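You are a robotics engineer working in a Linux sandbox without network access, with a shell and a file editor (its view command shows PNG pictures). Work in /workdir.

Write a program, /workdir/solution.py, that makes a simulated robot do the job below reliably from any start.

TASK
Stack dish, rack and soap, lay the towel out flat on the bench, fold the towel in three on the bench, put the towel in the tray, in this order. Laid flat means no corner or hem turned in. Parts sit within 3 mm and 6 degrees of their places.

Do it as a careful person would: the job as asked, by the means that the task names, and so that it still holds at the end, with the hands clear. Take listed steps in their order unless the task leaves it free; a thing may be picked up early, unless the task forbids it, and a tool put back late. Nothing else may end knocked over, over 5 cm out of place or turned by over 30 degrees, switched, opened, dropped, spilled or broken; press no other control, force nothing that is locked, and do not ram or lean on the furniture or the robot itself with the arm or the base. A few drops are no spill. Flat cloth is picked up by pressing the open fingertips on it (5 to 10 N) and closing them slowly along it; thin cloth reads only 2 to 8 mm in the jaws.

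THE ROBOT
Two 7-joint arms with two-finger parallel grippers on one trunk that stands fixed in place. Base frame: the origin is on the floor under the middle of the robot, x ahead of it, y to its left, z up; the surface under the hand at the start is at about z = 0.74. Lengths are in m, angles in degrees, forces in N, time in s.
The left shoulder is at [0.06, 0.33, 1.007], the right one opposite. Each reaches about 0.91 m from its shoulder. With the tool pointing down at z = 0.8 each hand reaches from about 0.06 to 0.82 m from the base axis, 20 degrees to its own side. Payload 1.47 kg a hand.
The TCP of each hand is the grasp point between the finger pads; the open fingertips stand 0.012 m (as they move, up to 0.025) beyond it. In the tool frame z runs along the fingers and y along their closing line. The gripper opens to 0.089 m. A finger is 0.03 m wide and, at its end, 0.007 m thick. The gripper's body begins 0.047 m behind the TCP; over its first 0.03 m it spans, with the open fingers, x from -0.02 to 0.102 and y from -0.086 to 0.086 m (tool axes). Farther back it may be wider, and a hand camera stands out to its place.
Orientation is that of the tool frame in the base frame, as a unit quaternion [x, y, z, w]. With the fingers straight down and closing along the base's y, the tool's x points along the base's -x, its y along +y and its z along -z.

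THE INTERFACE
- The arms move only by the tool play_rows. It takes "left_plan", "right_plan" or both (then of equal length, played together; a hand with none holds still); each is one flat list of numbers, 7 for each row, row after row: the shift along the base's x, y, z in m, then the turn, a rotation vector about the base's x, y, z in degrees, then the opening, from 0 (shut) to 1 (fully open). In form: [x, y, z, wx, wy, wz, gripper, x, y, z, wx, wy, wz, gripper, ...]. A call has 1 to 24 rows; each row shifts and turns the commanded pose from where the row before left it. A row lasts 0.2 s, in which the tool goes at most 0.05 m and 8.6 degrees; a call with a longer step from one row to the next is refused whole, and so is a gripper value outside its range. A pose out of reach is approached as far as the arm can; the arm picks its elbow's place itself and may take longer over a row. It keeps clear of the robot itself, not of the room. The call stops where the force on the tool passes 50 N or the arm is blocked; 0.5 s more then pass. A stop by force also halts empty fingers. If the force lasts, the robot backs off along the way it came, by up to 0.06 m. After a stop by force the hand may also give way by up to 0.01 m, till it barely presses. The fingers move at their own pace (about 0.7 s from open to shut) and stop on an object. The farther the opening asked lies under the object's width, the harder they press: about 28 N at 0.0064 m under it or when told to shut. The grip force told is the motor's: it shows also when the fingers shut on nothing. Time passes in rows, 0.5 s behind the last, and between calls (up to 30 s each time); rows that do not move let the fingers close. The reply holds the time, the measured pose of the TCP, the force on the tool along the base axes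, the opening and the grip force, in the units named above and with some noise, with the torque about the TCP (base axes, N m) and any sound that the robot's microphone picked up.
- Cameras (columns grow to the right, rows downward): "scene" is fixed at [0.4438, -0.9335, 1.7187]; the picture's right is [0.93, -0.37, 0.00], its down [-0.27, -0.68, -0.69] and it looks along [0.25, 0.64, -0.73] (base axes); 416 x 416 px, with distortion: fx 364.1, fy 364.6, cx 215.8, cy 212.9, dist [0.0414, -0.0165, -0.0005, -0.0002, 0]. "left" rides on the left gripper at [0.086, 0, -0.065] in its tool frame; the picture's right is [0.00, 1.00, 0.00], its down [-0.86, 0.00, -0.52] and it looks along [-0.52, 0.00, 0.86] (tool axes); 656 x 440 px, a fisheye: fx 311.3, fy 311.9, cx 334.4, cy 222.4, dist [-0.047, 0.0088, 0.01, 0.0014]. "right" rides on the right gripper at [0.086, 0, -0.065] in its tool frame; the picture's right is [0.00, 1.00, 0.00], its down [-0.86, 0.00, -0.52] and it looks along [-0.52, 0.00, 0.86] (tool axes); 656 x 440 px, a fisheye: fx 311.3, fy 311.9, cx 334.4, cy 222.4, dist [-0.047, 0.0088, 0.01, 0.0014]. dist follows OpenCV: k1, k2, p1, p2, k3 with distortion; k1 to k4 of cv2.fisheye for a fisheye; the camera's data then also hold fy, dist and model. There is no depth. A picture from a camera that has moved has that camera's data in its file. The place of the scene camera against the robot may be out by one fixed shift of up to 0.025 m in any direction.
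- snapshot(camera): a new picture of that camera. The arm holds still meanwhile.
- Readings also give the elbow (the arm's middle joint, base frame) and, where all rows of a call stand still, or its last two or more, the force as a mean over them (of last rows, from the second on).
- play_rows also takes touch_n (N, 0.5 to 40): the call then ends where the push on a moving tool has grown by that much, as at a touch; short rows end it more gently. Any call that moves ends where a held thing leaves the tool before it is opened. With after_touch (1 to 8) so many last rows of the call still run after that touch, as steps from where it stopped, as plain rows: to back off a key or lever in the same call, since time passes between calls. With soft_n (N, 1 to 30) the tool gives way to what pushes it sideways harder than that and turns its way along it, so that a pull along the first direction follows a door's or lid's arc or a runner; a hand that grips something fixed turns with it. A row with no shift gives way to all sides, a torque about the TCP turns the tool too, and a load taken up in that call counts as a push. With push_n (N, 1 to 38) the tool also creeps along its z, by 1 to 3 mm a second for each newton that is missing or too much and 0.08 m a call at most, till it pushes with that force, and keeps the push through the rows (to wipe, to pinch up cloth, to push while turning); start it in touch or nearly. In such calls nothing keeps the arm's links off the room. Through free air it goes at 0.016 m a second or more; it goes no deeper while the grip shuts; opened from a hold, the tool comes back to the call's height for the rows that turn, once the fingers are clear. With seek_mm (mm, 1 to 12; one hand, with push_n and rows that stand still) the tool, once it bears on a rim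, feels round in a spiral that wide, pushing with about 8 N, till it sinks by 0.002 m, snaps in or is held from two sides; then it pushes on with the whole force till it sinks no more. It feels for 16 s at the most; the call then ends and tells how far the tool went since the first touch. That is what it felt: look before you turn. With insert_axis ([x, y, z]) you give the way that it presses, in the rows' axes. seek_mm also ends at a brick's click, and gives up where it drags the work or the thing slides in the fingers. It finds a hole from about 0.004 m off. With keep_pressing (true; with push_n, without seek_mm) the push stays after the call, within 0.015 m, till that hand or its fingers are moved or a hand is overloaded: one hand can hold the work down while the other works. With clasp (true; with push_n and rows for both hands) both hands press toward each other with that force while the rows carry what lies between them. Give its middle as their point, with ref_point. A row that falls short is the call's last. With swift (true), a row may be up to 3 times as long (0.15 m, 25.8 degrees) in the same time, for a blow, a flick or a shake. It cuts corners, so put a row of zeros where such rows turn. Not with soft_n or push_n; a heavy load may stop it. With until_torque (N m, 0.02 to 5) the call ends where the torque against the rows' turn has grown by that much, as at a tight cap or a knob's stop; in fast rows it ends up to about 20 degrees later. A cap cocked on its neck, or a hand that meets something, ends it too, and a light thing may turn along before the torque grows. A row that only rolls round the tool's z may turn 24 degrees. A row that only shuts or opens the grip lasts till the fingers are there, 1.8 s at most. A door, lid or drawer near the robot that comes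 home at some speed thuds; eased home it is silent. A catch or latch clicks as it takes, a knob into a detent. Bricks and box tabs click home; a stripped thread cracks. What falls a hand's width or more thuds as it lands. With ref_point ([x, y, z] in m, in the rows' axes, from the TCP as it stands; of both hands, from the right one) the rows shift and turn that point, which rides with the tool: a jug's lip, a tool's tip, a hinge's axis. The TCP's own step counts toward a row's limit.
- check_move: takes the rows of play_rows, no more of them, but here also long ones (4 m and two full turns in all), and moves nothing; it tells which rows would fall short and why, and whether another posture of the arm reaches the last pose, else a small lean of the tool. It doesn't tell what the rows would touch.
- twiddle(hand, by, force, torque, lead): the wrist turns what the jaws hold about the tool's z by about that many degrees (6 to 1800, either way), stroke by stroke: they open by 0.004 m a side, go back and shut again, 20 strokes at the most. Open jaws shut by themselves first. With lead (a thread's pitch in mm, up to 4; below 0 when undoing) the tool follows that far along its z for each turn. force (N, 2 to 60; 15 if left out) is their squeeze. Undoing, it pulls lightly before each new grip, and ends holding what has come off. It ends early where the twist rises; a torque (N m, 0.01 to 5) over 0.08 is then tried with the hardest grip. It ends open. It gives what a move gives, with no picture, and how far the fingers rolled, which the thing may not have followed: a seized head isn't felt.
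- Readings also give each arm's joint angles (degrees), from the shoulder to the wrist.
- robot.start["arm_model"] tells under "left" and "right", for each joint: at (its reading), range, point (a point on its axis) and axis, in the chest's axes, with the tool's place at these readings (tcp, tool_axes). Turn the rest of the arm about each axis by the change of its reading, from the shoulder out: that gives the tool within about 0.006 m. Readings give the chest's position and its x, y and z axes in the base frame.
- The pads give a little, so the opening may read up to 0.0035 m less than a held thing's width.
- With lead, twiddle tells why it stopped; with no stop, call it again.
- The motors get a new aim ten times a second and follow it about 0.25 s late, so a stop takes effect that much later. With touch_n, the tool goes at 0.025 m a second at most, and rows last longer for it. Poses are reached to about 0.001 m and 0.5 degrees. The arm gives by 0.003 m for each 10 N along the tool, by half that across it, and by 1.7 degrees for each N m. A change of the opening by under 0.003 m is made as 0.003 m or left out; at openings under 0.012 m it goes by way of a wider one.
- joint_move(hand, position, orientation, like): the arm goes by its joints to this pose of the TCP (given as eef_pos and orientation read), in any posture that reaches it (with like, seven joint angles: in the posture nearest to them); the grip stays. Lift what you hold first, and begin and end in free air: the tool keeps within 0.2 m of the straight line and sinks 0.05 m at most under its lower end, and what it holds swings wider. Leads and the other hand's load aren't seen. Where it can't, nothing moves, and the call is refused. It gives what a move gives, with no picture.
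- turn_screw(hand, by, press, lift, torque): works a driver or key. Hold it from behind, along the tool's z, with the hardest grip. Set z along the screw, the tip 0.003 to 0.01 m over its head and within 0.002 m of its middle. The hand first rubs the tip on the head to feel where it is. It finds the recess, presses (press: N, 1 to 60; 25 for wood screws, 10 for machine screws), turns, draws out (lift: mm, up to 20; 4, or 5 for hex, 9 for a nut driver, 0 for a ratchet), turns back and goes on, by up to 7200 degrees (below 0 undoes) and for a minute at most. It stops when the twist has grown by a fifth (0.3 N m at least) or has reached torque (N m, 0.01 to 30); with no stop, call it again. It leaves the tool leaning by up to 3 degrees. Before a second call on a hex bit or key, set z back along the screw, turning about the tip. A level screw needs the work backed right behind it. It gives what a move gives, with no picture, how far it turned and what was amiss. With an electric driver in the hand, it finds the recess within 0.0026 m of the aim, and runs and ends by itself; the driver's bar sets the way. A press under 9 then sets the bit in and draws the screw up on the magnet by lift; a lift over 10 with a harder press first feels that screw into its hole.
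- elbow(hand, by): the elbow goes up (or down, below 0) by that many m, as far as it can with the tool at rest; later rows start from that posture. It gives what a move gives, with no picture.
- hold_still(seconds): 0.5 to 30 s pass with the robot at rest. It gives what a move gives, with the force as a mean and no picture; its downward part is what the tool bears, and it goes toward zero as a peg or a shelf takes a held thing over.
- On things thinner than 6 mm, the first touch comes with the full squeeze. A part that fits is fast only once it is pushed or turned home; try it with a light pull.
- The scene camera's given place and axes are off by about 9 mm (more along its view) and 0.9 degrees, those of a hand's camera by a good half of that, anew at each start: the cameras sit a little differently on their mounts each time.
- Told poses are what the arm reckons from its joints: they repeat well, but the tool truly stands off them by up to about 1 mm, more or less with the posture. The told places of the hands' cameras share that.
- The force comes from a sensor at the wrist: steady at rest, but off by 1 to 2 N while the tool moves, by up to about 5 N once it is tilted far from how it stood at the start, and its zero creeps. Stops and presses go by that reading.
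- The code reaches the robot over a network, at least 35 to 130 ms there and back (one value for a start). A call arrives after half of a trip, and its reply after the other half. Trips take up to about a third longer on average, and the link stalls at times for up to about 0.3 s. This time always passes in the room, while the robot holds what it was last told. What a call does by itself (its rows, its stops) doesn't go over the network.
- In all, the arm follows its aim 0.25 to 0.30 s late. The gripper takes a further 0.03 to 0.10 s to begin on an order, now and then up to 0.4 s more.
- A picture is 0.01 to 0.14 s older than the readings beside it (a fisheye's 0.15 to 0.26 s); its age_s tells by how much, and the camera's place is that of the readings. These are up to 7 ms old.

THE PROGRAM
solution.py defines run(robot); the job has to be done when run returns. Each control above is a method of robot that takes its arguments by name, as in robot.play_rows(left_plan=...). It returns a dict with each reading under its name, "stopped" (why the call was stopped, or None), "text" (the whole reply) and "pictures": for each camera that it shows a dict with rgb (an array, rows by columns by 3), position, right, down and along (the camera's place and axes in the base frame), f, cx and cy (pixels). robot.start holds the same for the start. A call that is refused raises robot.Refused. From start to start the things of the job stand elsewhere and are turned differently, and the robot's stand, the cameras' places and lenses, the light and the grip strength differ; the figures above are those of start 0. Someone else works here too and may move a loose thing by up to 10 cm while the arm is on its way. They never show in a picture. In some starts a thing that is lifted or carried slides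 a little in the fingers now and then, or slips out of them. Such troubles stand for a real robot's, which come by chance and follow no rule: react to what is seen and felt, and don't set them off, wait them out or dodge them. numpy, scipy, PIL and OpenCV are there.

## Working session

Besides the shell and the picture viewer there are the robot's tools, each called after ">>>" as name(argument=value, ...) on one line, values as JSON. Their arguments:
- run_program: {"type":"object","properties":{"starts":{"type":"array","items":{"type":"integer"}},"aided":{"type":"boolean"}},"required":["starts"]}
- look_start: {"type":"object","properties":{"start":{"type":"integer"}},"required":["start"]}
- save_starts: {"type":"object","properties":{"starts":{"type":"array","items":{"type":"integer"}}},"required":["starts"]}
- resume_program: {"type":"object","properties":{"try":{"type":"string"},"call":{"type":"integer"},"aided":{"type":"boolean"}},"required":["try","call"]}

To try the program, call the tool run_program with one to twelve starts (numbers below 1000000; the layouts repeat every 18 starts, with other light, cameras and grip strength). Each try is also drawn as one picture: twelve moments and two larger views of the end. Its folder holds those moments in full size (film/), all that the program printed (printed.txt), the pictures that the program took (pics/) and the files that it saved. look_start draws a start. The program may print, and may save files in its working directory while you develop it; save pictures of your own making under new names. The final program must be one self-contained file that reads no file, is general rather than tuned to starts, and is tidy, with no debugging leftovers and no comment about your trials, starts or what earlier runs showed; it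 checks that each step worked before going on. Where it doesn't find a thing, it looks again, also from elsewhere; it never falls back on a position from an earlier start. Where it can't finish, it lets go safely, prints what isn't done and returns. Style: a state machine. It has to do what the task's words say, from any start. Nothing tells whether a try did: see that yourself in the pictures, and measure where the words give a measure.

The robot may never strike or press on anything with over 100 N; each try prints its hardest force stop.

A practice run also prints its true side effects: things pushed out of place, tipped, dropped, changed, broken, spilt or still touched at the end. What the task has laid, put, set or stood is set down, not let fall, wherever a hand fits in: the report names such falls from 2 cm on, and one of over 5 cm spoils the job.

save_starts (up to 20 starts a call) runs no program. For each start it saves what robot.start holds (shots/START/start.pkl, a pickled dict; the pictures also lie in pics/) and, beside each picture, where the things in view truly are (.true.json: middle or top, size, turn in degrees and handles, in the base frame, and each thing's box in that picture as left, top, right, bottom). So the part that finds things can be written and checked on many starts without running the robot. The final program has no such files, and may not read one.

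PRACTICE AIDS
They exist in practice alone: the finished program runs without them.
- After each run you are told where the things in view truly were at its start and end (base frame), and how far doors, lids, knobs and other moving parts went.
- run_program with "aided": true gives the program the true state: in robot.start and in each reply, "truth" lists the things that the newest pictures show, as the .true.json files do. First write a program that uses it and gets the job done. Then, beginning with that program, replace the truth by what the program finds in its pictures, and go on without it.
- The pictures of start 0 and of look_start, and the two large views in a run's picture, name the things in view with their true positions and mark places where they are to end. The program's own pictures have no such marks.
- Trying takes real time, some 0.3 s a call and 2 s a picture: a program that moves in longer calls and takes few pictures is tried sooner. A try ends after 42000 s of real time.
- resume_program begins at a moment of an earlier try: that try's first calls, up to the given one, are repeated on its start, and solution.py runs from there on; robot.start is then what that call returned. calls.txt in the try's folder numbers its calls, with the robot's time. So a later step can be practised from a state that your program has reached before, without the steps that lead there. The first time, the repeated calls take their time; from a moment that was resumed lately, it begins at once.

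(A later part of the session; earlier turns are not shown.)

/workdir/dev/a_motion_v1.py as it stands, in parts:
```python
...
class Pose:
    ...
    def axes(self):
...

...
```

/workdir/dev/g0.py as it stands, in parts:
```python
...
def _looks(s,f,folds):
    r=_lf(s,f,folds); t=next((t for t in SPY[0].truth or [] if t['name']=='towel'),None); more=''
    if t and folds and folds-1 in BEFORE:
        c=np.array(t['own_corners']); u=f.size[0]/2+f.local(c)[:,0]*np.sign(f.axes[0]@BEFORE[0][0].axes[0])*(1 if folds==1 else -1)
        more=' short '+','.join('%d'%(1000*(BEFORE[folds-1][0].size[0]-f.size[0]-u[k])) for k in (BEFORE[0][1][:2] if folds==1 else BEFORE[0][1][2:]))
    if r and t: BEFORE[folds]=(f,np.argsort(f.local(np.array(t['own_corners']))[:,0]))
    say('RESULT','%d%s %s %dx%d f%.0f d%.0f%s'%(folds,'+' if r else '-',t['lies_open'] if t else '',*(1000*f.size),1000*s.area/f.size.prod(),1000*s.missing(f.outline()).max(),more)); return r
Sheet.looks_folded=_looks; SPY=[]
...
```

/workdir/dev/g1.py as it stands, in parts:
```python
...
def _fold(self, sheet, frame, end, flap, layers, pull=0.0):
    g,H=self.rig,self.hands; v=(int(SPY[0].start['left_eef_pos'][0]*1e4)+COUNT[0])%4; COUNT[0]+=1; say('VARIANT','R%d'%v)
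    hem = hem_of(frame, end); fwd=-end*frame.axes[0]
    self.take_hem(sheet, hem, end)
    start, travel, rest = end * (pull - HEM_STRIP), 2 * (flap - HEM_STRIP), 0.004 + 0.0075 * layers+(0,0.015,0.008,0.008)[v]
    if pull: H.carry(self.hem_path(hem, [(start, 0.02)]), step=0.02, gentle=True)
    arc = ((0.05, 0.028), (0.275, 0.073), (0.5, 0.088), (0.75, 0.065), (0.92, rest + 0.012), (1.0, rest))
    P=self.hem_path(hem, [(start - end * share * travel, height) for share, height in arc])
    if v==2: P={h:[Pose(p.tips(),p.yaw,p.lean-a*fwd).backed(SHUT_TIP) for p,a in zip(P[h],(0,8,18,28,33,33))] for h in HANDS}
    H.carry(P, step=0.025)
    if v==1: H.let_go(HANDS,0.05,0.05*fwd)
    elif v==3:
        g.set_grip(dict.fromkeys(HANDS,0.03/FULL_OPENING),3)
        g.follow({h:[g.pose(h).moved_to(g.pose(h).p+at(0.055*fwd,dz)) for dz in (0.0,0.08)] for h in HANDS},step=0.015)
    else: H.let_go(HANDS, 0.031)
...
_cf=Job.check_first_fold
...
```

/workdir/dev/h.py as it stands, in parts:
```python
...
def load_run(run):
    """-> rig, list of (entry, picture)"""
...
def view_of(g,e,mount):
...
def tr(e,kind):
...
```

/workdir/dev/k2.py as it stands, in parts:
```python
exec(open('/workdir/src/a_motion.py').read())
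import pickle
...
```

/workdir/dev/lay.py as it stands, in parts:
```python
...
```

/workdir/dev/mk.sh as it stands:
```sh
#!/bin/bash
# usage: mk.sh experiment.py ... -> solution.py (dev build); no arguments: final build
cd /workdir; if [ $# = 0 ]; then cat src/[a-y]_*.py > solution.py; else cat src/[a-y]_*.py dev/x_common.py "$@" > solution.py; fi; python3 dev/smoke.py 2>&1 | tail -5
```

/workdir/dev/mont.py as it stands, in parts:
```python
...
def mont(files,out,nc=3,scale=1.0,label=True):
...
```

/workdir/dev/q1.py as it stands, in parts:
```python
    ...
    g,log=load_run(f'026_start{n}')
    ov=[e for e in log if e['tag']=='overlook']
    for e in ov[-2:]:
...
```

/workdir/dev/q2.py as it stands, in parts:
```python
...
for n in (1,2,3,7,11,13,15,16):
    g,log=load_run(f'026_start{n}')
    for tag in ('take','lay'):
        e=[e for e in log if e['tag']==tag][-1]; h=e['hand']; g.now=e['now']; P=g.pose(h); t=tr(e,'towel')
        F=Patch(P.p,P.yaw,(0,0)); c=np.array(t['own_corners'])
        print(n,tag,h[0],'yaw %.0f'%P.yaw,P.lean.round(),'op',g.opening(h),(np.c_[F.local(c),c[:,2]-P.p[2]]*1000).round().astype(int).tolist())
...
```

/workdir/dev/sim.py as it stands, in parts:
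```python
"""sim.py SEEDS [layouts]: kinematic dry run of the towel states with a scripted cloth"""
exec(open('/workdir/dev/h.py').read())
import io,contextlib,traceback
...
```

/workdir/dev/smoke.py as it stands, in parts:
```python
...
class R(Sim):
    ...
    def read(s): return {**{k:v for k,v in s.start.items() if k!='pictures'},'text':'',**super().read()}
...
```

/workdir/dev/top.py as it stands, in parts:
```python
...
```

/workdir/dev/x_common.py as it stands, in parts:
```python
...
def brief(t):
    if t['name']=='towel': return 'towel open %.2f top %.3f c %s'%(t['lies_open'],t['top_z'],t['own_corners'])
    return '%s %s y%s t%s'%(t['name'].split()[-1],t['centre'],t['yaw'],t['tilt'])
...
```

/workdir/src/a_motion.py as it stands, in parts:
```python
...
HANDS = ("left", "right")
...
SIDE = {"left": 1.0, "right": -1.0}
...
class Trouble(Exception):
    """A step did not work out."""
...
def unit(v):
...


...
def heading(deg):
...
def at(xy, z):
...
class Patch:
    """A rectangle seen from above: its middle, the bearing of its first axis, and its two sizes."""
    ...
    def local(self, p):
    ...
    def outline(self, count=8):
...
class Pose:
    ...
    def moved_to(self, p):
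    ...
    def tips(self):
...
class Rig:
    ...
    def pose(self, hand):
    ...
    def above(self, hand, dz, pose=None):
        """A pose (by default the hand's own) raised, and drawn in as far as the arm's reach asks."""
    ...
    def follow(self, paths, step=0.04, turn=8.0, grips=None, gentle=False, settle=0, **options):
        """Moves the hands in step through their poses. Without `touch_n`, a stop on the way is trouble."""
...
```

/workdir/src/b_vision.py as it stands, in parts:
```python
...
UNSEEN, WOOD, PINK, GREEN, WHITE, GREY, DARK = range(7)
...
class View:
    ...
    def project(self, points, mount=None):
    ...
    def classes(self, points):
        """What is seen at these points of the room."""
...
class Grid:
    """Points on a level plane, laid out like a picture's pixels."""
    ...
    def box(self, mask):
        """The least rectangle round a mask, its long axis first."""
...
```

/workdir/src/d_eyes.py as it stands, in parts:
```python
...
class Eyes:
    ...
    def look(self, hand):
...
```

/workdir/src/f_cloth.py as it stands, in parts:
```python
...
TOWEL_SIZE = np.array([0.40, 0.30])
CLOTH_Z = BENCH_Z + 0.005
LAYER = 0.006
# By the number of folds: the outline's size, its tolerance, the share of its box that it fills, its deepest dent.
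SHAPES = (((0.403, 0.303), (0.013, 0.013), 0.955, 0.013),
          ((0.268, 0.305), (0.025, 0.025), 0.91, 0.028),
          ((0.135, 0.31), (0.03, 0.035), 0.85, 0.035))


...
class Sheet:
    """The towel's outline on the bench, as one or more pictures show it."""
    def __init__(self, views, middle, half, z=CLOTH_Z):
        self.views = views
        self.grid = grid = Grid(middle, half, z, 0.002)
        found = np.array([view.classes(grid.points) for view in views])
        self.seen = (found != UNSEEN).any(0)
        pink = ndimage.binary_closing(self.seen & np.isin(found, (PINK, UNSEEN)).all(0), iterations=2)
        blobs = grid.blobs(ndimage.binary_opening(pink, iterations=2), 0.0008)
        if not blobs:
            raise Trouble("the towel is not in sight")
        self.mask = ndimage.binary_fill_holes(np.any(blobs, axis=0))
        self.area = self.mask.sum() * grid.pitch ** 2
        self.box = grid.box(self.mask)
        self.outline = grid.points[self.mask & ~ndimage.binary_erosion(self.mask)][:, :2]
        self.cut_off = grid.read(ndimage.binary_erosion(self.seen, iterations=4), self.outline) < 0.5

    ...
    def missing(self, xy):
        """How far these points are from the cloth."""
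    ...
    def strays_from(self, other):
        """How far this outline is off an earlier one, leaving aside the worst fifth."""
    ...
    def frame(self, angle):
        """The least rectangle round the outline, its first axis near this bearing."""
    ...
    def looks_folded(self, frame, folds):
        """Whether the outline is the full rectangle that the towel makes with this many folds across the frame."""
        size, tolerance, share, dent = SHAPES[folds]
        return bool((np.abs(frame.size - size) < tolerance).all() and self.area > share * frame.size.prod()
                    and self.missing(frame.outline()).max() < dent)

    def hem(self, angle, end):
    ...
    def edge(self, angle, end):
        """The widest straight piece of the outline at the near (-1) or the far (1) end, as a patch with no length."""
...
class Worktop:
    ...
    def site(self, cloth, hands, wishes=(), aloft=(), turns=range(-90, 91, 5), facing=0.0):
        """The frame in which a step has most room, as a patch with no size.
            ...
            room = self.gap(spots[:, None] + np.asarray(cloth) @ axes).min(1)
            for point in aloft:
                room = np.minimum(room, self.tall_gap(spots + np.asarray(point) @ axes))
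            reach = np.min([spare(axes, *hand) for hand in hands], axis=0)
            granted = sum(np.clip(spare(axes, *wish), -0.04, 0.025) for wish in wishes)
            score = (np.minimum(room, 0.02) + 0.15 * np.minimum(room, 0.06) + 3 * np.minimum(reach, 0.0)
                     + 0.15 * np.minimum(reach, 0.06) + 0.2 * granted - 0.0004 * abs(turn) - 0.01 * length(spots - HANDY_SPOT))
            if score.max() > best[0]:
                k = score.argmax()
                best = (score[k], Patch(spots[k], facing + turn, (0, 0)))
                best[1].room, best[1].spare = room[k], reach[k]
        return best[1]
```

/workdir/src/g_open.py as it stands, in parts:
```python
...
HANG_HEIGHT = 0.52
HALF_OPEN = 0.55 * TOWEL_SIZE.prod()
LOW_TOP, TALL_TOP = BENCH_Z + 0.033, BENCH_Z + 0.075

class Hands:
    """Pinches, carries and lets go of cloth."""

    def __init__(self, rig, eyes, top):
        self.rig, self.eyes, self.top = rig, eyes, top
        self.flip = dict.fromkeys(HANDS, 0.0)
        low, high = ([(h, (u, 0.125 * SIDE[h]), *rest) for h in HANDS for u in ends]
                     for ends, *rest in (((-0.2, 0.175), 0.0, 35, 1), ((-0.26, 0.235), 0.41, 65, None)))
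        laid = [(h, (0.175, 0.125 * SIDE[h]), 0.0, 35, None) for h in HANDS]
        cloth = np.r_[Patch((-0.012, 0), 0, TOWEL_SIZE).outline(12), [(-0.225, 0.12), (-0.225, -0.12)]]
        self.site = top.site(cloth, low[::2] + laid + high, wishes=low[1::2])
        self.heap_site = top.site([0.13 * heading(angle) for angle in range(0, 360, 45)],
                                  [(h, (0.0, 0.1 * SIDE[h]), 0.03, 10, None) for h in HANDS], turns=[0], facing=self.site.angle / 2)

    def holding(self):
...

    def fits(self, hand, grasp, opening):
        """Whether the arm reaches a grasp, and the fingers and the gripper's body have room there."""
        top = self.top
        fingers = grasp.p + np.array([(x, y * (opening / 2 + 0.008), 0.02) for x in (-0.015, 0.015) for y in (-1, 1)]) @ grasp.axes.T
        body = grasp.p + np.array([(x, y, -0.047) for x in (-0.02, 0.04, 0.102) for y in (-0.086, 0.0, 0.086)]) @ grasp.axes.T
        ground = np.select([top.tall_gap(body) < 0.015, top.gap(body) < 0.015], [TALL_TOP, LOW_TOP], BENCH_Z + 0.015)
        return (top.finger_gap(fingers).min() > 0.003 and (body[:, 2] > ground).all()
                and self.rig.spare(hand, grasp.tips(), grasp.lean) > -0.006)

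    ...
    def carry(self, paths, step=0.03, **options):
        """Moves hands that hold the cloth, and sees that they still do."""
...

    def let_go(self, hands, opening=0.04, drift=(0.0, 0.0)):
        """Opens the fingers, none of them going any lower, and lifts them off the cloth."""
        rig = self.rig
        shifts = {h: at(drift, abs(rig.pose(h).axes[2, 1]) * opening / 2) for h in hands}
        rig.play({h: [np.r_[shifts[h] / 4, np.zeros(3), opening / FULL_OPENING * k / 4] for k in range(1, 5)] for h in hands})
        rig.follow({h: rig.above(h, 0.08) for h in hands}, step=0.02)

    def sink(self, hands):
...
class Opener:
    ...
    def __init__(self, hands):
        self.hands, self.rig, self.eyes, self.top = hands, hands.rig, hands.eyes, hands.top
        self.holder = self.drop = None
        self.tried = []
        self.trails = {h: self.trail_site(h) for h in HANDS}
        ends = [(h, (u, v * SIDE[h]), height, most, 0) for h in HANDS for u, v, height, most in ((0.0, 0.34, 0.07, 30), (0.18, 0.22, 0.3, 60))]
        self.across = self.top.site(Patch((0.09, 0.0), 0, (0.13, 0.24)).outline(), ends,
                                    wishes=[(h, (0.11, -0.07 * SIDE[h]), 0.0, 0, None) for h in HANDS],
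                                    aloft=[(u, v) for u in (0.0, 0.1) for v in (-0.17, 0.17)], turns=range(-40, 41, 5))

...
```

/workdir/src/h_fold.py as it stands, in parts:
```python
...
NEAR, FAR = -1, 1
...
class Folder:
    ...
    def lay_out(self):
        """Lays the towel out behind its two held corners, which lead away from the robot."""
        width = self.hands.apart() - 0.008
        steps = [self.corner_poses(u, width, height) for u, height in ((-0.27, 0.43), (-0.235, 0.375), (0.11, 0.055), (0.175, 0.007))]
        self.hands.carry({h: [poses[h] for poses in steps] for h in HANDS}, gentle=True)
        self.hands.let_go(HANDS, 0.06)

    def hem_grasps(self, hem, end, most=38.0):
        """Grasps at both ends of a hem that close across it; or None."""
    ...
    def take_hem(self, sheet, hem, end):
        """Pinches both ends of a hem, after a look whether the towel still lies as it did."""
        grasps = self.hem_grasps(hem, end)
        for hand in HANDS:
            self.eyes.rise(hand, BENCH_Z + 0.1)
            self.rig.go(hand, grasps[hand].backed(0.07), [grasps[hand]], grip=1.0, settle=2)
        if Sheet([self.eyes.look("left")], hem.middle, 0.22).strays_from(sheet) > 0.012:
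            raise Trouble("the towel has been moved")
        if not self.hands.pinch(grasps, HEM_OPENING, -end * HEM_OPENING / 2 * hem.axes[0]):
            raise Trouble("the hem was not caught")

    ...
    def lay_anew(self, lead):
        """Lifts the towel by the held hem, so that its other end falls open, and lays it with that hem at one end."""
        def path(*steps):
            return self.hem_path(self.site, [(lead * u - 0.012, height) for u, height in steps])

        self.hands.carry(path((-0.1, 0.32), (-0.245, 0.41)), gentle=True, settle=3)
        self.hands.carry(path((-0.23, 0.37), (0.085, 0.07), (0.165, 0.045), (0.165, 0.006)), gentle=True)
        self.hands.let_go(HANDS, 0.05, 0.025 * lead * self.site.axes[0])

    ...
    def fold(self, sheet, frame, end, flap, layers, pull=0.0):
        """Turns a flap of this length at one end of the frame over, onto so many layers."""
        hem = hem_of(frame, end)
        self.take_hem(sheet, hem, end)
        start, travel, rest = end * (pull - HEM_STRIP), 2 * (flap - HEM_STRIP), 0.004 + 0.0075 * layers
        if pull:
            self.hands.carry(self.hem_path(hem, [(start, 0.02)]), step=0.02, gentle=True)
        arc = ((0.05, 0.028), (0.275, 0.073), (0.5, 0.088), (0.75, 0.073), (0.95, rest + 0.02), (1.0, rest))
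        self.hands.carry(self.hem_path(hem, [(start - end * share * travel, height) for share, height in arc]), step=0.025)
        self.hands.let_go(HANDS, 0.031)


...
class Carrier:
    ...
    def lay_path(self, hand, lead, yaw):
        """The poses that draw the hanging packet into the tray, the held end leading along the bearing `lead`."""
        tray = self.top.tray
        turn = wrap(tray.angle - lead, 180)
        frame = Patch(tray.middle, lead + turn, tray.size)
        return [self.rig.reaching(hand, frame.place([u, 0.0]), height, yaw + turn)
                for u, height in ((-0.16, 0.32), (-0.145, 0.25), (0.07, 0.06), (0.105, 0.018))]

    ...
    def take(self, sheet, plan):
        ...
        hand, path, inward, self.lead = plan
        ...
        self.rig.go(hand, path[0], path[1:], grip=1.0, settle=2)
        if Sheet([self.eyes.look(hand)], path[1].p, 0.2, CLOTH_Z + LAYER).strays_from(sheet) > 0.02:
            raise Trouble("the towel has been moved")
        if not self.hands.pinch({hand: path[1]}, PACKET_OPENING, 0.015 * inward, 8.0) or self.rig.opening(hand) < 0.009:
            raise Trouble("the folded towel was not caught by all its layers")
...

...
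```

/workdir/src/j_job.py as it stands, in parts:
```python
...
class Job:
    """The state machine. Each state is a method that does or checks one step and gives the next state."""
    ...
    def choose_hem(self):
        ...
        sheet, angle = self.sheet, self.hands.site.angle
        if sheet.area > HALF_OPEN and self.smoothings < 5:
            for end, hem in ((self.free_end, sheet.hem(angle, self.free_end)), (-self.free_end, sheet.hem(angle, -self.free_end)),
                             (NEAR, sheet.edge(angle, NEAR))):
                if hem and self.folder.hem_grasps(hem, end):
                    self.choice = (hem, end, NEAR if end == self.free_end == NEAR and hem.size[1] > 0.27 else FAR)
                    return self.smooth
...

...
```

```bash
cd /workdir; cat > dev/q3.py <<'E'
exec(open('/workdir/dev/h.py').read())
import copy
def cuts(s,mask):
    o=s.grid.points[mask&~ndimage.binary_erosion(mask)][:,:2]; r=[]
    for sg in itertools.product((-1,1),repeat=2):
        uv=s.box.local(o)*sg; uv=uv[(uv>s.box.size/2-0.04).all(1)]; r.append(round(1000*(uv.max(0).sum()-uv.sum(1).max())))
    return r
for n in (0,1,2,3,5,7,9,11,13,14,15,16):
    g,log=load_run(f'026_start{n}'); out=[]
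    for k,e in enumerate(log):
        t=tr(e,'towel')
        if e['tag']!='overlook' or not t or t['lies_open']<0.98: continue
        s=Sheet([view_of(g,e,e['mount'])],t['centre'],0.35)
        if s.cut_off.any(): continue
        c=np.array(t['own_corners'])[:,:2]; c=c+s.box.middle-c.mean(0); m=s.mask.copy()
        for p in c:
            d=unit(np.sign(s.box.local(p))@s.box.axes); m&=((s.grid.points[...,:2]-p)@d<-0.0105)
        out.append('%s|%s'%(max(cuts(s,s.mask)),min(cuts(s,m))))
    print(n,*out)
E
python3 dev/q3.py
```

```text
0 8|16
1 6|18 6|16 8|18
2 8|18 7|17 8|18
3 6|16 6|17 5|16 7|18
5 6|16 8|18
7 8|16 6|16 8|18
9
11 8|16 8|18
13 6|16 8|14 6|14
14 6|16 10|18
15 8|16 8|14 6|14 8|14
16 6|14 6|16
```

```bash
cd /workdir; cat > dev/q2.py <<'E'
exec(open('/workdir/dev/top.py').read().split("if __name__")[0])
ims=[]
for n in (1,2,3,7,11,13,15,16):
    g,log=load_run(f'026_start{n}')
    e=[e for e in log if e['tag']=='lay'][-1]; h=e['hand']; v=view_of(g,e,e['mount']); P=g.pose(h); t=tr(e,'towel')
    F=Patch(P.tips(),P.yaw,(0,0)); c=np.array(t['own_corners']); low=c[c[:,2]<P.p[2]-0.1]
    G=Grid(P.tips(),0.15,P.tips()[2]-0.25,0.002); m=ndimage.binary_opening(v.classes(G.points)==PINK,iterations=2)
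    print(n,(F.local(G.points[m])[:,0].max()*1000).round(),(F.local(low)[:,0]*1000).round())
    im=cv2.imread(e['file'])
    for p in v.project(low): cv2.circle(im,tuple(p.astype(int)),4,(0,255,0),-1)
    ims.append(im[20:,160:520])
mont(ims,'/workdir/pics/m.png',8,0.6)
E
python3 dev/q2.py
```

```text
1 64.0 [-47.  57.]
2 69.0 [ 48. -15.]
3 95.0 [-20.  61.]
7 54.0 [-81.  34.]
11 66.0 [-45.  53.]
13 61.0 [-20.  61.]
15 67.0 [-29.  49.]
16 64.0 [-38.  51.]
```

View /workdir/pics/m.png

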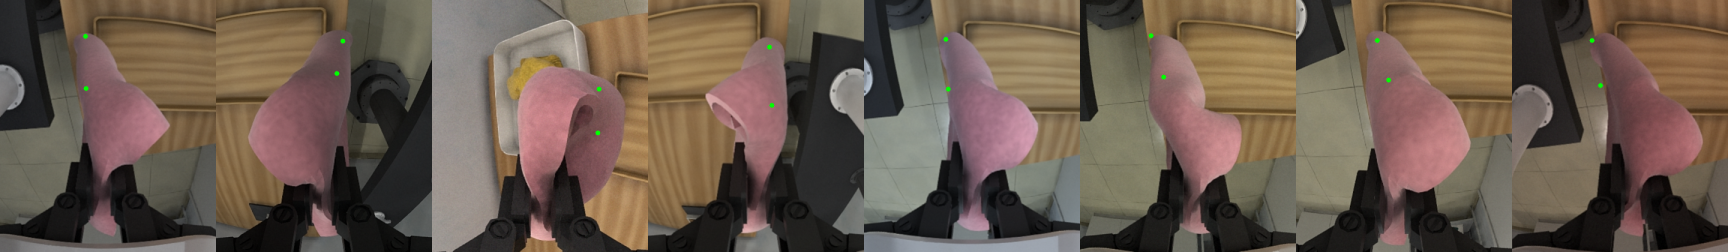

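```bash
cd /workdir; cat dev/sub.py; cat > /tmp/ed.py <<'E'
import sys; sys.path.insert(0,'/workdir/dev')
def sub(f,a,b):
    p='/workdir/src/'+f; s=open(p).read(); assert s.count(a)==1,(f,a,s.count(a)); open(p,'w').write(s.replace(a,b))
sub('f_cloth.py','''# By the number of folds: the outline's size, its tolerance, the share of its box that it fills, its deepest dent.
SHAPES = (((0.403, 0.303), (0.013, 0.013), 0.955, 0.013),
          ((0.268, 0.305), (0.025, 0.025), 0.91, 0.028),
          ((0.135, 0.31), (0.03, 0.035), 0.85, 0.035))
''','''# By the number of folds: the outline's size and its tolerance, the least share of its box that it fills,
# its deepest dent, and the most that a corner may lack.
SHAPES = (((0.403, 0.304), (0.012, 0.012), 0.955, 0.015, 0.012),
          ((0.266, 0.306), (0.02, 0.02), 0.925, 0.022, 0.024),
          ((0.137, 0.31), (0.026, 0.03), 0.85, 0.035, 0.05))
''')
sub('f_cloth.py','''        size, tolerance, share, dent = SHAPES[folds]
        return bool((np.abs(frame.size - size) < tolerance).all() and self.area > share * frame.size.prod()
                    and self.missing(frame.outline()).max() < dent)
''','''        size, tolerance, share, dent, lack = SHAPES[folds]
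        return bool((np.abs(frame.size - size) < tolerance).all() and self.area > share * frame.size.prod()
                    and self.missing(frame.outline()).max() < dent and self.bluntness(frame) < lack)

    def bluntness(self, frame):
        """The leg of the triangle that the bluntest of the four corners lacks."""
        legs = []
        for signs in itertools.product((-1, 1), repeat=2):
            uv = frame.local(self.outline) * signs
            near = uv[uv.sum(1) > uv.sum(1).max() - 0.035]
            legs.append(near.max(0).sum() - near.sum(1).max())
        return max(legs)
''')
sub('f_cloth.py','''                best[1].room, best[1].spare = room[k], reach[k]
''','')
sub('f_cloth.py','''                k = score.argmax()
                best = (score[k], Patch(spots[k], facing + turn, (0, 0)))
''','''                best = (score.max(), Patch(spots[score.argmax()], facing + turn, (0, 0)))
''')
sub('g_open.py','''        low, high = ([(h, (u, 0.125 * SIDE[h]), *rest) for h in HANDS for u in ends]
                     for ends, *rest in (((-0.2, 0.175), 0.0, 35, 1), ((-0.26, 0.235), 0.41, 65, None)))
        laid = [(h, (0.175, 0.125 * SIDE[h]), 0.0, 35, None) for h in HANDS]
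        cloth = np.r_[Patch((-0.012, 0), 0, TOWEL_SIZE).outline(12), [(-0.225, 0.12), (-0.225, -0.12)]]
        self.site = top.site(cloth, low[::2] + laid + high, wishes=low[1::2])
        self.heap_site = top.site([0.13 * heading(angle) for angle in range(0, 360, 45)],
                                  [(h, (0.0, 0.1 * SIDE[h]), 0.03, 10, None) for h in HANDS], turns=[0], facing=self.site.angle / 2)
''','''        self.alarms = 0
        flat = np.r_[Patch((-0.012, 0), 0, TOWEL_SIZE).outline(12), [(-0.225, 0.12), (-0.225, -0.12)]]
        pinching_near, pinching_far = both(-0.2, 0.125, 0.0, 35, 1), both(0.175, 0.125, 0.0, 35, 1)
        laying = both(-0.26, 0.125, 0.41, 65) + both(0.235, 0.125, 0.41, 65) + both(0.175, 0.125, 0.0, 35)
        self.site = top.site(flat, pinching_near + laying, wishes=pinching_far)
        heap = [0.13 * heading(angle) for angle in range(0, 360, 45)]
        self.heap_site = top.site(heap, both(0.0, 0.1, 0.03, 10), turns=[0], facing=self.site.angle / 2)
''')
sub('g_open.py','''class Hands:
    """Pinches''','''def both(u, v, height, most, along=None):
    """The same need of both hands at a site, each on its own side."""
    return [(h, (u, v * SIDE[h]), height, most, along) for h in HANDS]


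class Hands:
    """Pinches''')
sub('g_open.py','''        ends = [(h, (u, v * SIDE[h]), height, most, 0) for h in HANDS for u, v, height, most in ((0.0, 0.34, 0.07, 30), (0.18, 0.22, 0.3, 60))]
        self.across = self.top.site(Patch((0.09, 0.0), 0, (0.13, 0.24)).outline(), ends,
                                    wishes=[(h, (0.11, -0.07 * SIDE[h]), 0.0, 0, None) for h in HANDS],
''','''        ends = both(0.0, 0.34, 0.07, 30, 0) + both(0.18, 0.22, 0.3, 60, 0)
        self.across = self.top.site(Patch((0.09, 0.0), 0, (0.13, 0.24)).outline(), ends, wishes=both(0.11, -0.07, 0.0, 0),
''')
sub('g_open.py','''    def fits(self, hand, grasp, opening):''','''    def see_unmoved(self, hand, sheet):
        """Looks from a hand that is about to pinch whether the towel still lies as it did.

        A raised fold seems displaced from so near, so each alarm in a row widens the tolerance.
        """
        self.alarms += 1
        near = Sheet([self.eyes.look(hand)], self.rig.pose(hand).tips(), 0.17, sheet.z)
        if near.strays_from(sheet) > 0.015 * self.alarms:
            raise Trouble("the towel has been moved")
        self.alarms = 0

    def fits(self, hand, grasp, opening):''')
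sub('f_cloth.py','''        self.views = views
''','''        self.views, self.z = views, z
''')
sub('h_fold.py','''        if Sheet([self.eyes.look("left")], hem.middle, 0.22).strays_from(sheet) > 0.012:
            raise Trouble("the towel has been moved")
''','''        self.hands.see_unmoved("left", sheet)
''')
sub('h_fold.py','''        if Sheet([self.eyes.look(hand)], path[1].p, 0.2, CLOTH_Z + LAYER).strays_from(sheet) > 0.02:
            raise Trouble("the towel has been moved")
''','''        self.hands.see_unmoved(hand, sheet)
''')
sub('h_fold.py','((-0.27, 0.43), (-0.235, 0.375), (0.11, 0.055), (0.175, 0.007))','((-0.27, 0.43), (-0.185, 0.36), (0.11, 0.055), (0.175, 0.007))')
sub('h_fold.py','''        self.hands.carry(path((-0.1, 0.32), (-0.245, 0.41)), gentle=True, settle=3)
        self.hands.carry(path((-0.23, 0.37), (0.085, 0.07), (0.165, 0.045), (0.165, 0.006)), gentle=True)
''','''        self.hands.carry(path((-0.1, 0.32), (-0.245, 0.41)), gentle=True, settle=5)
        self.hands.carry(path((-0.175, 0.355), (0.085, 0.07), (0.165, 0.045), (0.165, 0.006)), gentle=True)
''')
sub('h_fold.py','''0.004 + 0.0075 * layers''','''0.012 + 0.0075 * layers''')
sub('h_fold.py','''(0.75, 0.073), (0.95, rest + 0.02), (1.0, rest))''','''(0.75, 0.065), (0.92, rest + 0.012), (1.0, rest))''')
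sub('h_fold.py','''        self.hands.let_go(HANDS, 0.031)
''','''        self.hands.let_go(HANDS, 0.03, wipe=-0.055 * end * frame.axes[0])
''')
sub('g_open.py','''    def let_go(self, hands, opening=0.04, drift=(0.0, 0.0)):
        """Opens the fingers, none of them going any lower, and lifts them off the cloth."""
''','''    def let_go(self, hands, opening=0.04, drift=(0.0, 0.0), wipe=(0.0, 0.0)):
        """Opens the fingers, none of them going any lower, and lifts them off the cloth.

        A drift while they open, or a wipe after it, lays down the strip that stood between them.
        """
''')
sub('g_open.py','''        rig.follow({h: rig.above(h, 0.08) for h in hands}, step=0.02)
''','''        wiped = {h: rig.pose(h).moved_to(rig.pose(h).p + at(wipe, 0.0)) for h in hands}
        rig.follow({h: [rig.above(h, dz, wiped[h]) for dz in (0.0, 0.08)] for h in hands}, step=0.016)
''')
sub('h_fold.py','((-0.16, 0.32), (-0.145, 0.25), (0.07, 0.06), (0.105, 0.018))','((-0.13, 0.32), (-0.118, 0.26), (0.07, 0.06), (0.105, 0.018))')
sub('j_job.py','''        if sheet.area > HALF_OPEN and self.smoothings < 5:
            for end, hem in ((self.free_end, sheet.hem(angle, self.free_end)), (-self.free_end, sheet.hem(angle, -self.free_end)),
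                             (NEAR, sheet.edge(angle, NEAR))):
                if hem and self.folder.hem_grasps(hem, end):
''','''        if sheet.area > HALF_OPEN and self.smoothings < 6:
            ends = [self.free_end] + [FAR] * (self.smoothings == 0 and sheet.area > NEARLY_OPEN) + [NEAR]
            for end, hem in [(end, sheet.hem(angle, end)) for end in ends] + [(NEAR, sheet.edge(angle, NEAR))]:
                if hem and hem.size[1] < TOWEL_SIZE.mean() and self.folder.hem_grasps(hem, end):
''')
sub('g_open.py','HALF_OPEN = 0.55 * TOWEL_SIZE.prod()','HALF_OPEN, NEARLY_OPEN = 0.55 * TOWEL_SIZE.prod(), 0.87 * TOWEL_SIZE.prod()')
sub('j_job.py','[FAR] * (self.smoothings == 0 and sheet.area > NEARLY_OPEN) + [NEAR]','([FAR] if self.smoothings == 0 and sheet.area > NEARLY_OPEN else []) + [NEAR]')
E
python3 /tmp/ed.py; grep -n "room\b\|\.spare\b" dev/sim.py | head; cat dev/sim.py | head -90
```

```text
def sub(path,a,b,count=1):
    path='/workdir/'+path; s=open(path).read(); assert a in s,(path,a[:70]); open(path,'w').write(s.replace(a,b,count))
def swap(path,a,b,new):
    """replaces from marker a up to marker b"""
    path='/workdir/'+path; s=open(path).read(); i=s.index(a); j=s.index(b,i+1) if b else len(s); open(path,'w').write(s[:i]+new+s[j:])
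65:        state,bad=J.plan_room,0
71:    return '%d/%d %s a%.0f r%.0f s%.0f %s t%d %s'%(n,seed,s.middle.round(2),s.angle,1000*s.room,1000*s.spare,' '.join(OUT),ROBOT.t,' '.join('%s:%.0f'%(k,1000*v) for k,v in ROBOT.worst.items() if v<0.015))
"""sim.py SEEDS [layouts]: kinematic dry run of the towel states with a scripted cloth"""
exec(open('/workdir/dev/h.py').read())
import io,contextlib,traceback
class Sim(Fake):
    def __init__(s,n):
        super().__init__(n); s.g=Rig(Fake(n)); s.g.bench=true_bench(n); s.q={h:s.g.joints(h) for h in HANDS}; s.grip=dict.fromkeys(HANDS,1.0); s.t=0; s.worst={}; s.tag=''
        s.start={**s.start,**s.read()}
    def read(s):
        r=dict(clock=s.t,stopped=None)
        for h in HANDS:
            p,R,_,_=s.g.arm[h].forward(s.q[h])
            r.update({h+'_eef_pos':p,h+'_orientation':Rotation.from_matrix(R).as_quat(),h+'_joint angles':s.q[h],h+'_opening':max(s.grip[h]*FULL_OPENING,0.0092)})
        return r
    def note(s):
        m=min(s.g.margin(h,s.q[h],s.q[OTHER[h]]) for h in HANDS); s.worst[s.tag]=min(s.worst.get(s.tag,1),m)
    def play_rows(s,**kw):
        rows={h:np.reshape(kw[h+'_plan'],(-1,7)) for h in HANDS if h+'_plan' in kw}; P={h:list(s.g.arm[h].forward(s.q[h])[:2]) for h in rows}
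        for k in range(len(next(iter(rows.values())))):
            for h,r in rows.items():
                assert length(r[k,:3])<=0.05 and length(r[k,3:6])<=8.6 and 0<=r[k,6]<=1,r[k]
                P[h]=[P[h][0]+r[k,:3],Rotation.from_rotvec(r[k,3:6],degrees=True).as_matrix()@P[h][1]]
                s.q[h]=s.g.arm[h].track(s.q[h],[Pose.from_axes(*P[h],0)]*2)[-1]; s.grip[h]=r[k,6]
            s.t+=0.2; s.note()
            if 'touch_n' in kw and s.tag=='spread' and JOB.rig.now.update(s.read()) is None and JOB.hands.apart()>0.225: return {**s.read(),'stopped':'touch'}
        s.t+=0.6; return s.read()
    def joint_move(s,hand,position,like,orientation):
        for s.q[hand] in np.linspace(s.q[hand],like,10): s.note()
        s.t+=3; return s.read()
    def snapshot(s,camera):
        p,R,_,_=s.g.arm[camera].forward(s.q[camera]); pic=dict(s.start['pictures'][camera])
        pic.update(position=p+R@CAMERA_IN_TOOL,right=R@[0,1,0],down=R@[-0.857,0,-0.515],along=R@[-0.515,0,0.857]); return {'pictures':{camera:pic}}
def vinit(v,rig,hand,picture,mount): v.hand,v.picture,v.mount,v.rgb=hand,picture,mount,picture['rgb']; v.seen=v.unhidden(rig); v.poly=POLY[0]
def vclasses(v,points):
    G=Grid((0.5,0),1.0,0,0.001); m=np.zeros(G.points.shape[:2],np.uint8); cv2.fillPoly(m,[G.pixels(v.poly).astype(np.int32)],1)
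    f=np.where(G.read(m,points)>0.5,PINK,WOOD); f[v.sample(v.seen,v.project(points))<0.99]=UNSEEN; return f
POLY=[None]; RNG=[None]; CUR=[None]
def hook(cls,name,after=None):
    f=getattr(cls,name)
    def g(s,*a,**k):
        old=ROBOT.tag; ROBOT.tag=name; r=f(s,*a,**k)
        if after: after(s,*a)
        ROBOT.tag=old; return r
    setattr(cls,name,g)
N=lambda *s:RNG[0].normal(size=len(s))*s
def jit(p,d,a,size): return Patch(p.middle+N(d,d),p.angle+N(a)[0],size)
def h_hang(o): POLY[0]=jit(o.trails[o.holder],0.015,12,(0,0)).place([(0.07,0),(0.15,0.07),(0.3,0.05),(0.3,-0.05),(0.15,-0.07)])
def h_peaks(o): POLY[0]=jit(o.across,0.01,4,(0,0)).place([(0,0.2),(0.12,0.07),(0.06,0),(0.12,-0.07),(0,-0.2)])
def ear(f,end): return f.place(np.array([(-0.2,-0.15),(0.15,-0.15),(0.2,-0.09),(0.2,0.15),(-0.2,0.15)])*[end,1])
def h_out(o): CUR[0]=jit(o.site,0.012,5,TOWEL_SIZE); POLY[0]=ear(CUR[0],1)
def h_anew(o,lead):
    CUR[0]=jit(Patch(o.site.place([-0.012,0]),o.site.angle,(0,0)),0.008,2,TOWEL_SIZE); o.n=getattr(o,'n',0)+1
    POLY[0]=CUR[0].corners() if o.n>=PASSES else ear(CUR[0],lead); OUT.append('N' if lead<0 else 'F')
def h_fold(o,sheet,f,end,flap,layers,pull=0):
    POLY[0]=jit(Patch(f.place([-end*flap/2+end*pull,0]),f.angle,(0,0)),0.003,1,f.size-[flap,0]).corners(); OUT.append('fold%.0f'%(100*pull))
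def h_lay(o): POLY[0]=jit(o.top.tray,0.005,2,(0.3,0.13)).corners(); OUT.append('lay-'+o.hand[0])
def one(a):
    global ROBOT,JOB,OUT,PASSES
    n,seed=a; RNG[0]=np.random.default_rng(seed*18+n); ROBOT=Sim(n); JOB=J=Job(ROBOT); OUT=[]; PASSES=seed%3+1
    J.rig.bench=true_bench(n); J.tray,board,J.clutter=PLACES[n]
    J.stacker=Stacker(J.rig,J.eyes,'left',board); J.stacker.parts={k:Part(k,truth(n)[NAMES[k]]['centre'],turn_z(true_patch(n,NAMES[k]).angle+(90 if truth(n)[NAMES[k]]['size'][0]<truth(n)[NAMES[k]]['size'][1] else 0))) for k in SIZES}
    J.stacker.parts['dish']=J.stacker.dish_site() or J.stacker.parts['dish']
    POLY[0]=np.array(truth(n)['towel']['centre'][:2])+np.array([heading(a)*r for a,r in zip(np.arange(0,360,90)+N(50),0.12+N(*[0.015]*4))])
    try:
        J.eyes.park('right'); J.eyes.look_over('left',board.middle,0.21,60,20); ROBOT.worst={}
        state,bad=J.plan_room,0
        while state!=J.check_stack and bad<3 and ROBOT.t<900:
            try: state=state()
            except Trouble as e: OUT.append('[%s/%s: %s]'%(state.__name__,ROBOT.tag,e)); state=J.recovery; bad+=1
    except Exception: OUT.append(traceback.format_exc()[-600:])
    s=J.hands.site
    return '%d/%d %s a%.0f r%.0f s%.0f %s t%d %s'%(n,seed,s.middle.round(2),s.angle,1000*s.room,1000*s.spare,' '.join(OUT),ROBOT.t,' '.join('%s:%.0f'%(k,1000*v) for k,v in ROBOT.worst.items() if v<0.015))
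def places(n):
    g=Rig(Fake(n)); V=[View(g,h,g.robot.start['pictures'][h],np.zeros(6)) for h in HANDS]; b=true_bench(n); board=find_board(V,b); tray=find_tray(V[1],b)
    return tray,board,find_clutter(V,b,[Patch(board.middle,board.angle,board.size+0.15),tray])
if not os.path.exists('/workdir/dev/places.pkl'): pickle.dump([places(n) for n in range(18)],open('/workdir/dev/places.pkl','wb'))
PLACES=pickle.load(open('/workdir/dev/places.pkl','rb'))
View.__init__,View.classes=vinit,vclasses; find_tray=lambda *a:None; hanging_length=lambda *a:RNG[0].choice([0.35,0.5])
hook(Opener,'hang',h_hang); hook(Opener,'trail_peaks',h_peaks); hook(Folder,'lay_out',h_out); hook(Folder,'lay_anew',h_anew); hook(Folder,'fold',h_fold); hook(Carrier,'lay',h_lay)
for c,k in ((Opener,'take_heap'),(Opener,'trail'),(Opener,'hand_over'),(Opener,'take_peak'),(Folder,'spread'),(Folder,'take_hem'),(Carrier,'take'),(Hands,'overlook'),(Hands,'put_down')): hook(c,k)
if __name__=='__main__':
    import multiprocessing as mp; cv2.setNumThreads(1)
    with mp.Pool(2) as p:
        for l in p.imap(one,[(int(n),int(s)) for n in (sys.argv[2:] or range(18)) for s in sys.argv[1].split(',')]): print(l,flush=True)
```

```bash
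cd /workdir; sed -i "s/ r%.0f s%.0f %s t%d/ %s t%d/; s/1000\*s.room,1000\*s.spare,//" dev/sim.py; OMP_NUM_THREADS=1 python3 dev/sim.py 1
python3 - <<'E'
import sys; sys.path.insert(0,'/workdir/dev')
from sub import *
sub('dev/g0.py',"f%.0f d%.0f%s'","f%.0f d%.0f b%.0f%s'")
sub('dev/g0.py',"1000*s.missing(f.outline()).max(),more","1000*s.missing(f.outline()).max(),1000*s.bluntness(f),more")
E
cat > dev/g2.py <<'E'
COUNT=[0]; _cf=Job.check_flat
def check_flat(s):
    r=_cf(s)
    if r.__name__=='fold' and COUNT[0]<2 and s.rig.now['clock']<480:
        COUNT[0]+=1; s.free_end=FAR; return s.choose_hem
    return r
Job.check_flat=check_flat
MOST_SECONDS=800
E
dev/mk.sh dev/g0.py dev/g2.py
```

```text
0/1 [ 0.56 -0.01] a0 N F fold0 fold0 lay-r t274 
1/1 [0.52 0.07] a0 N F fold0 fold0 lay-r t304 
2/1 [0.6  0.06] a10 N F [take_lowest_tip/: no corner comes to hang lowest] N fold10 fold0 lay-r t627 
3/1 [0.6  0.44] a-35 N N fold2 fold0 lay-l t385 
4/1 [ 0.55 -0.07] a0 N F fold0 fold0 lay-r t302 
5/1 [ 0.5  -0.02] a0 N F fold0 fold0 lay-r t278 
6/1 [ 0.54 -0.09] a0 N F fold0 fold0 lay-r t267 
7/1 [ 0.55 -0.08] a0 N F fold0 fold0 lay-r t276 
8/1 [ 0.5  -0.05] a0 N F fold0 fold0 lay-r t305 
9/1 [ 0.56 -0.  ] a0 N F fold0 fold0 lay-r t319 
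10/1 [0.55 0.04] a0 N F fold2 fold0 lay-r t289 
11/1 [0.56 0.01] a0 N F fold0 fold0 lay-r t283 
12/1 [ 0.52 -0.02] a-5 N F fold0 fold0 lay-r t300 
13/1 [0.57 0.06] a0 N F fold2 fold0 lay-r t276 
14/1 [0.57 0.02] a0 N F fold0 fold0 lay-r t308 
15/1 [ 0.55 -0.11] a0 [take_lowest_tip/: no corner comes to hang lowest] N F fold2 fold0 lay-r t436 
16/1 [0.52 0.02] a0 N F fold0 fold0 lay-r t300 
17/1 [0.55 0.07] a0 N F fold2 fold0 lay-r t280 
smoke ok
```

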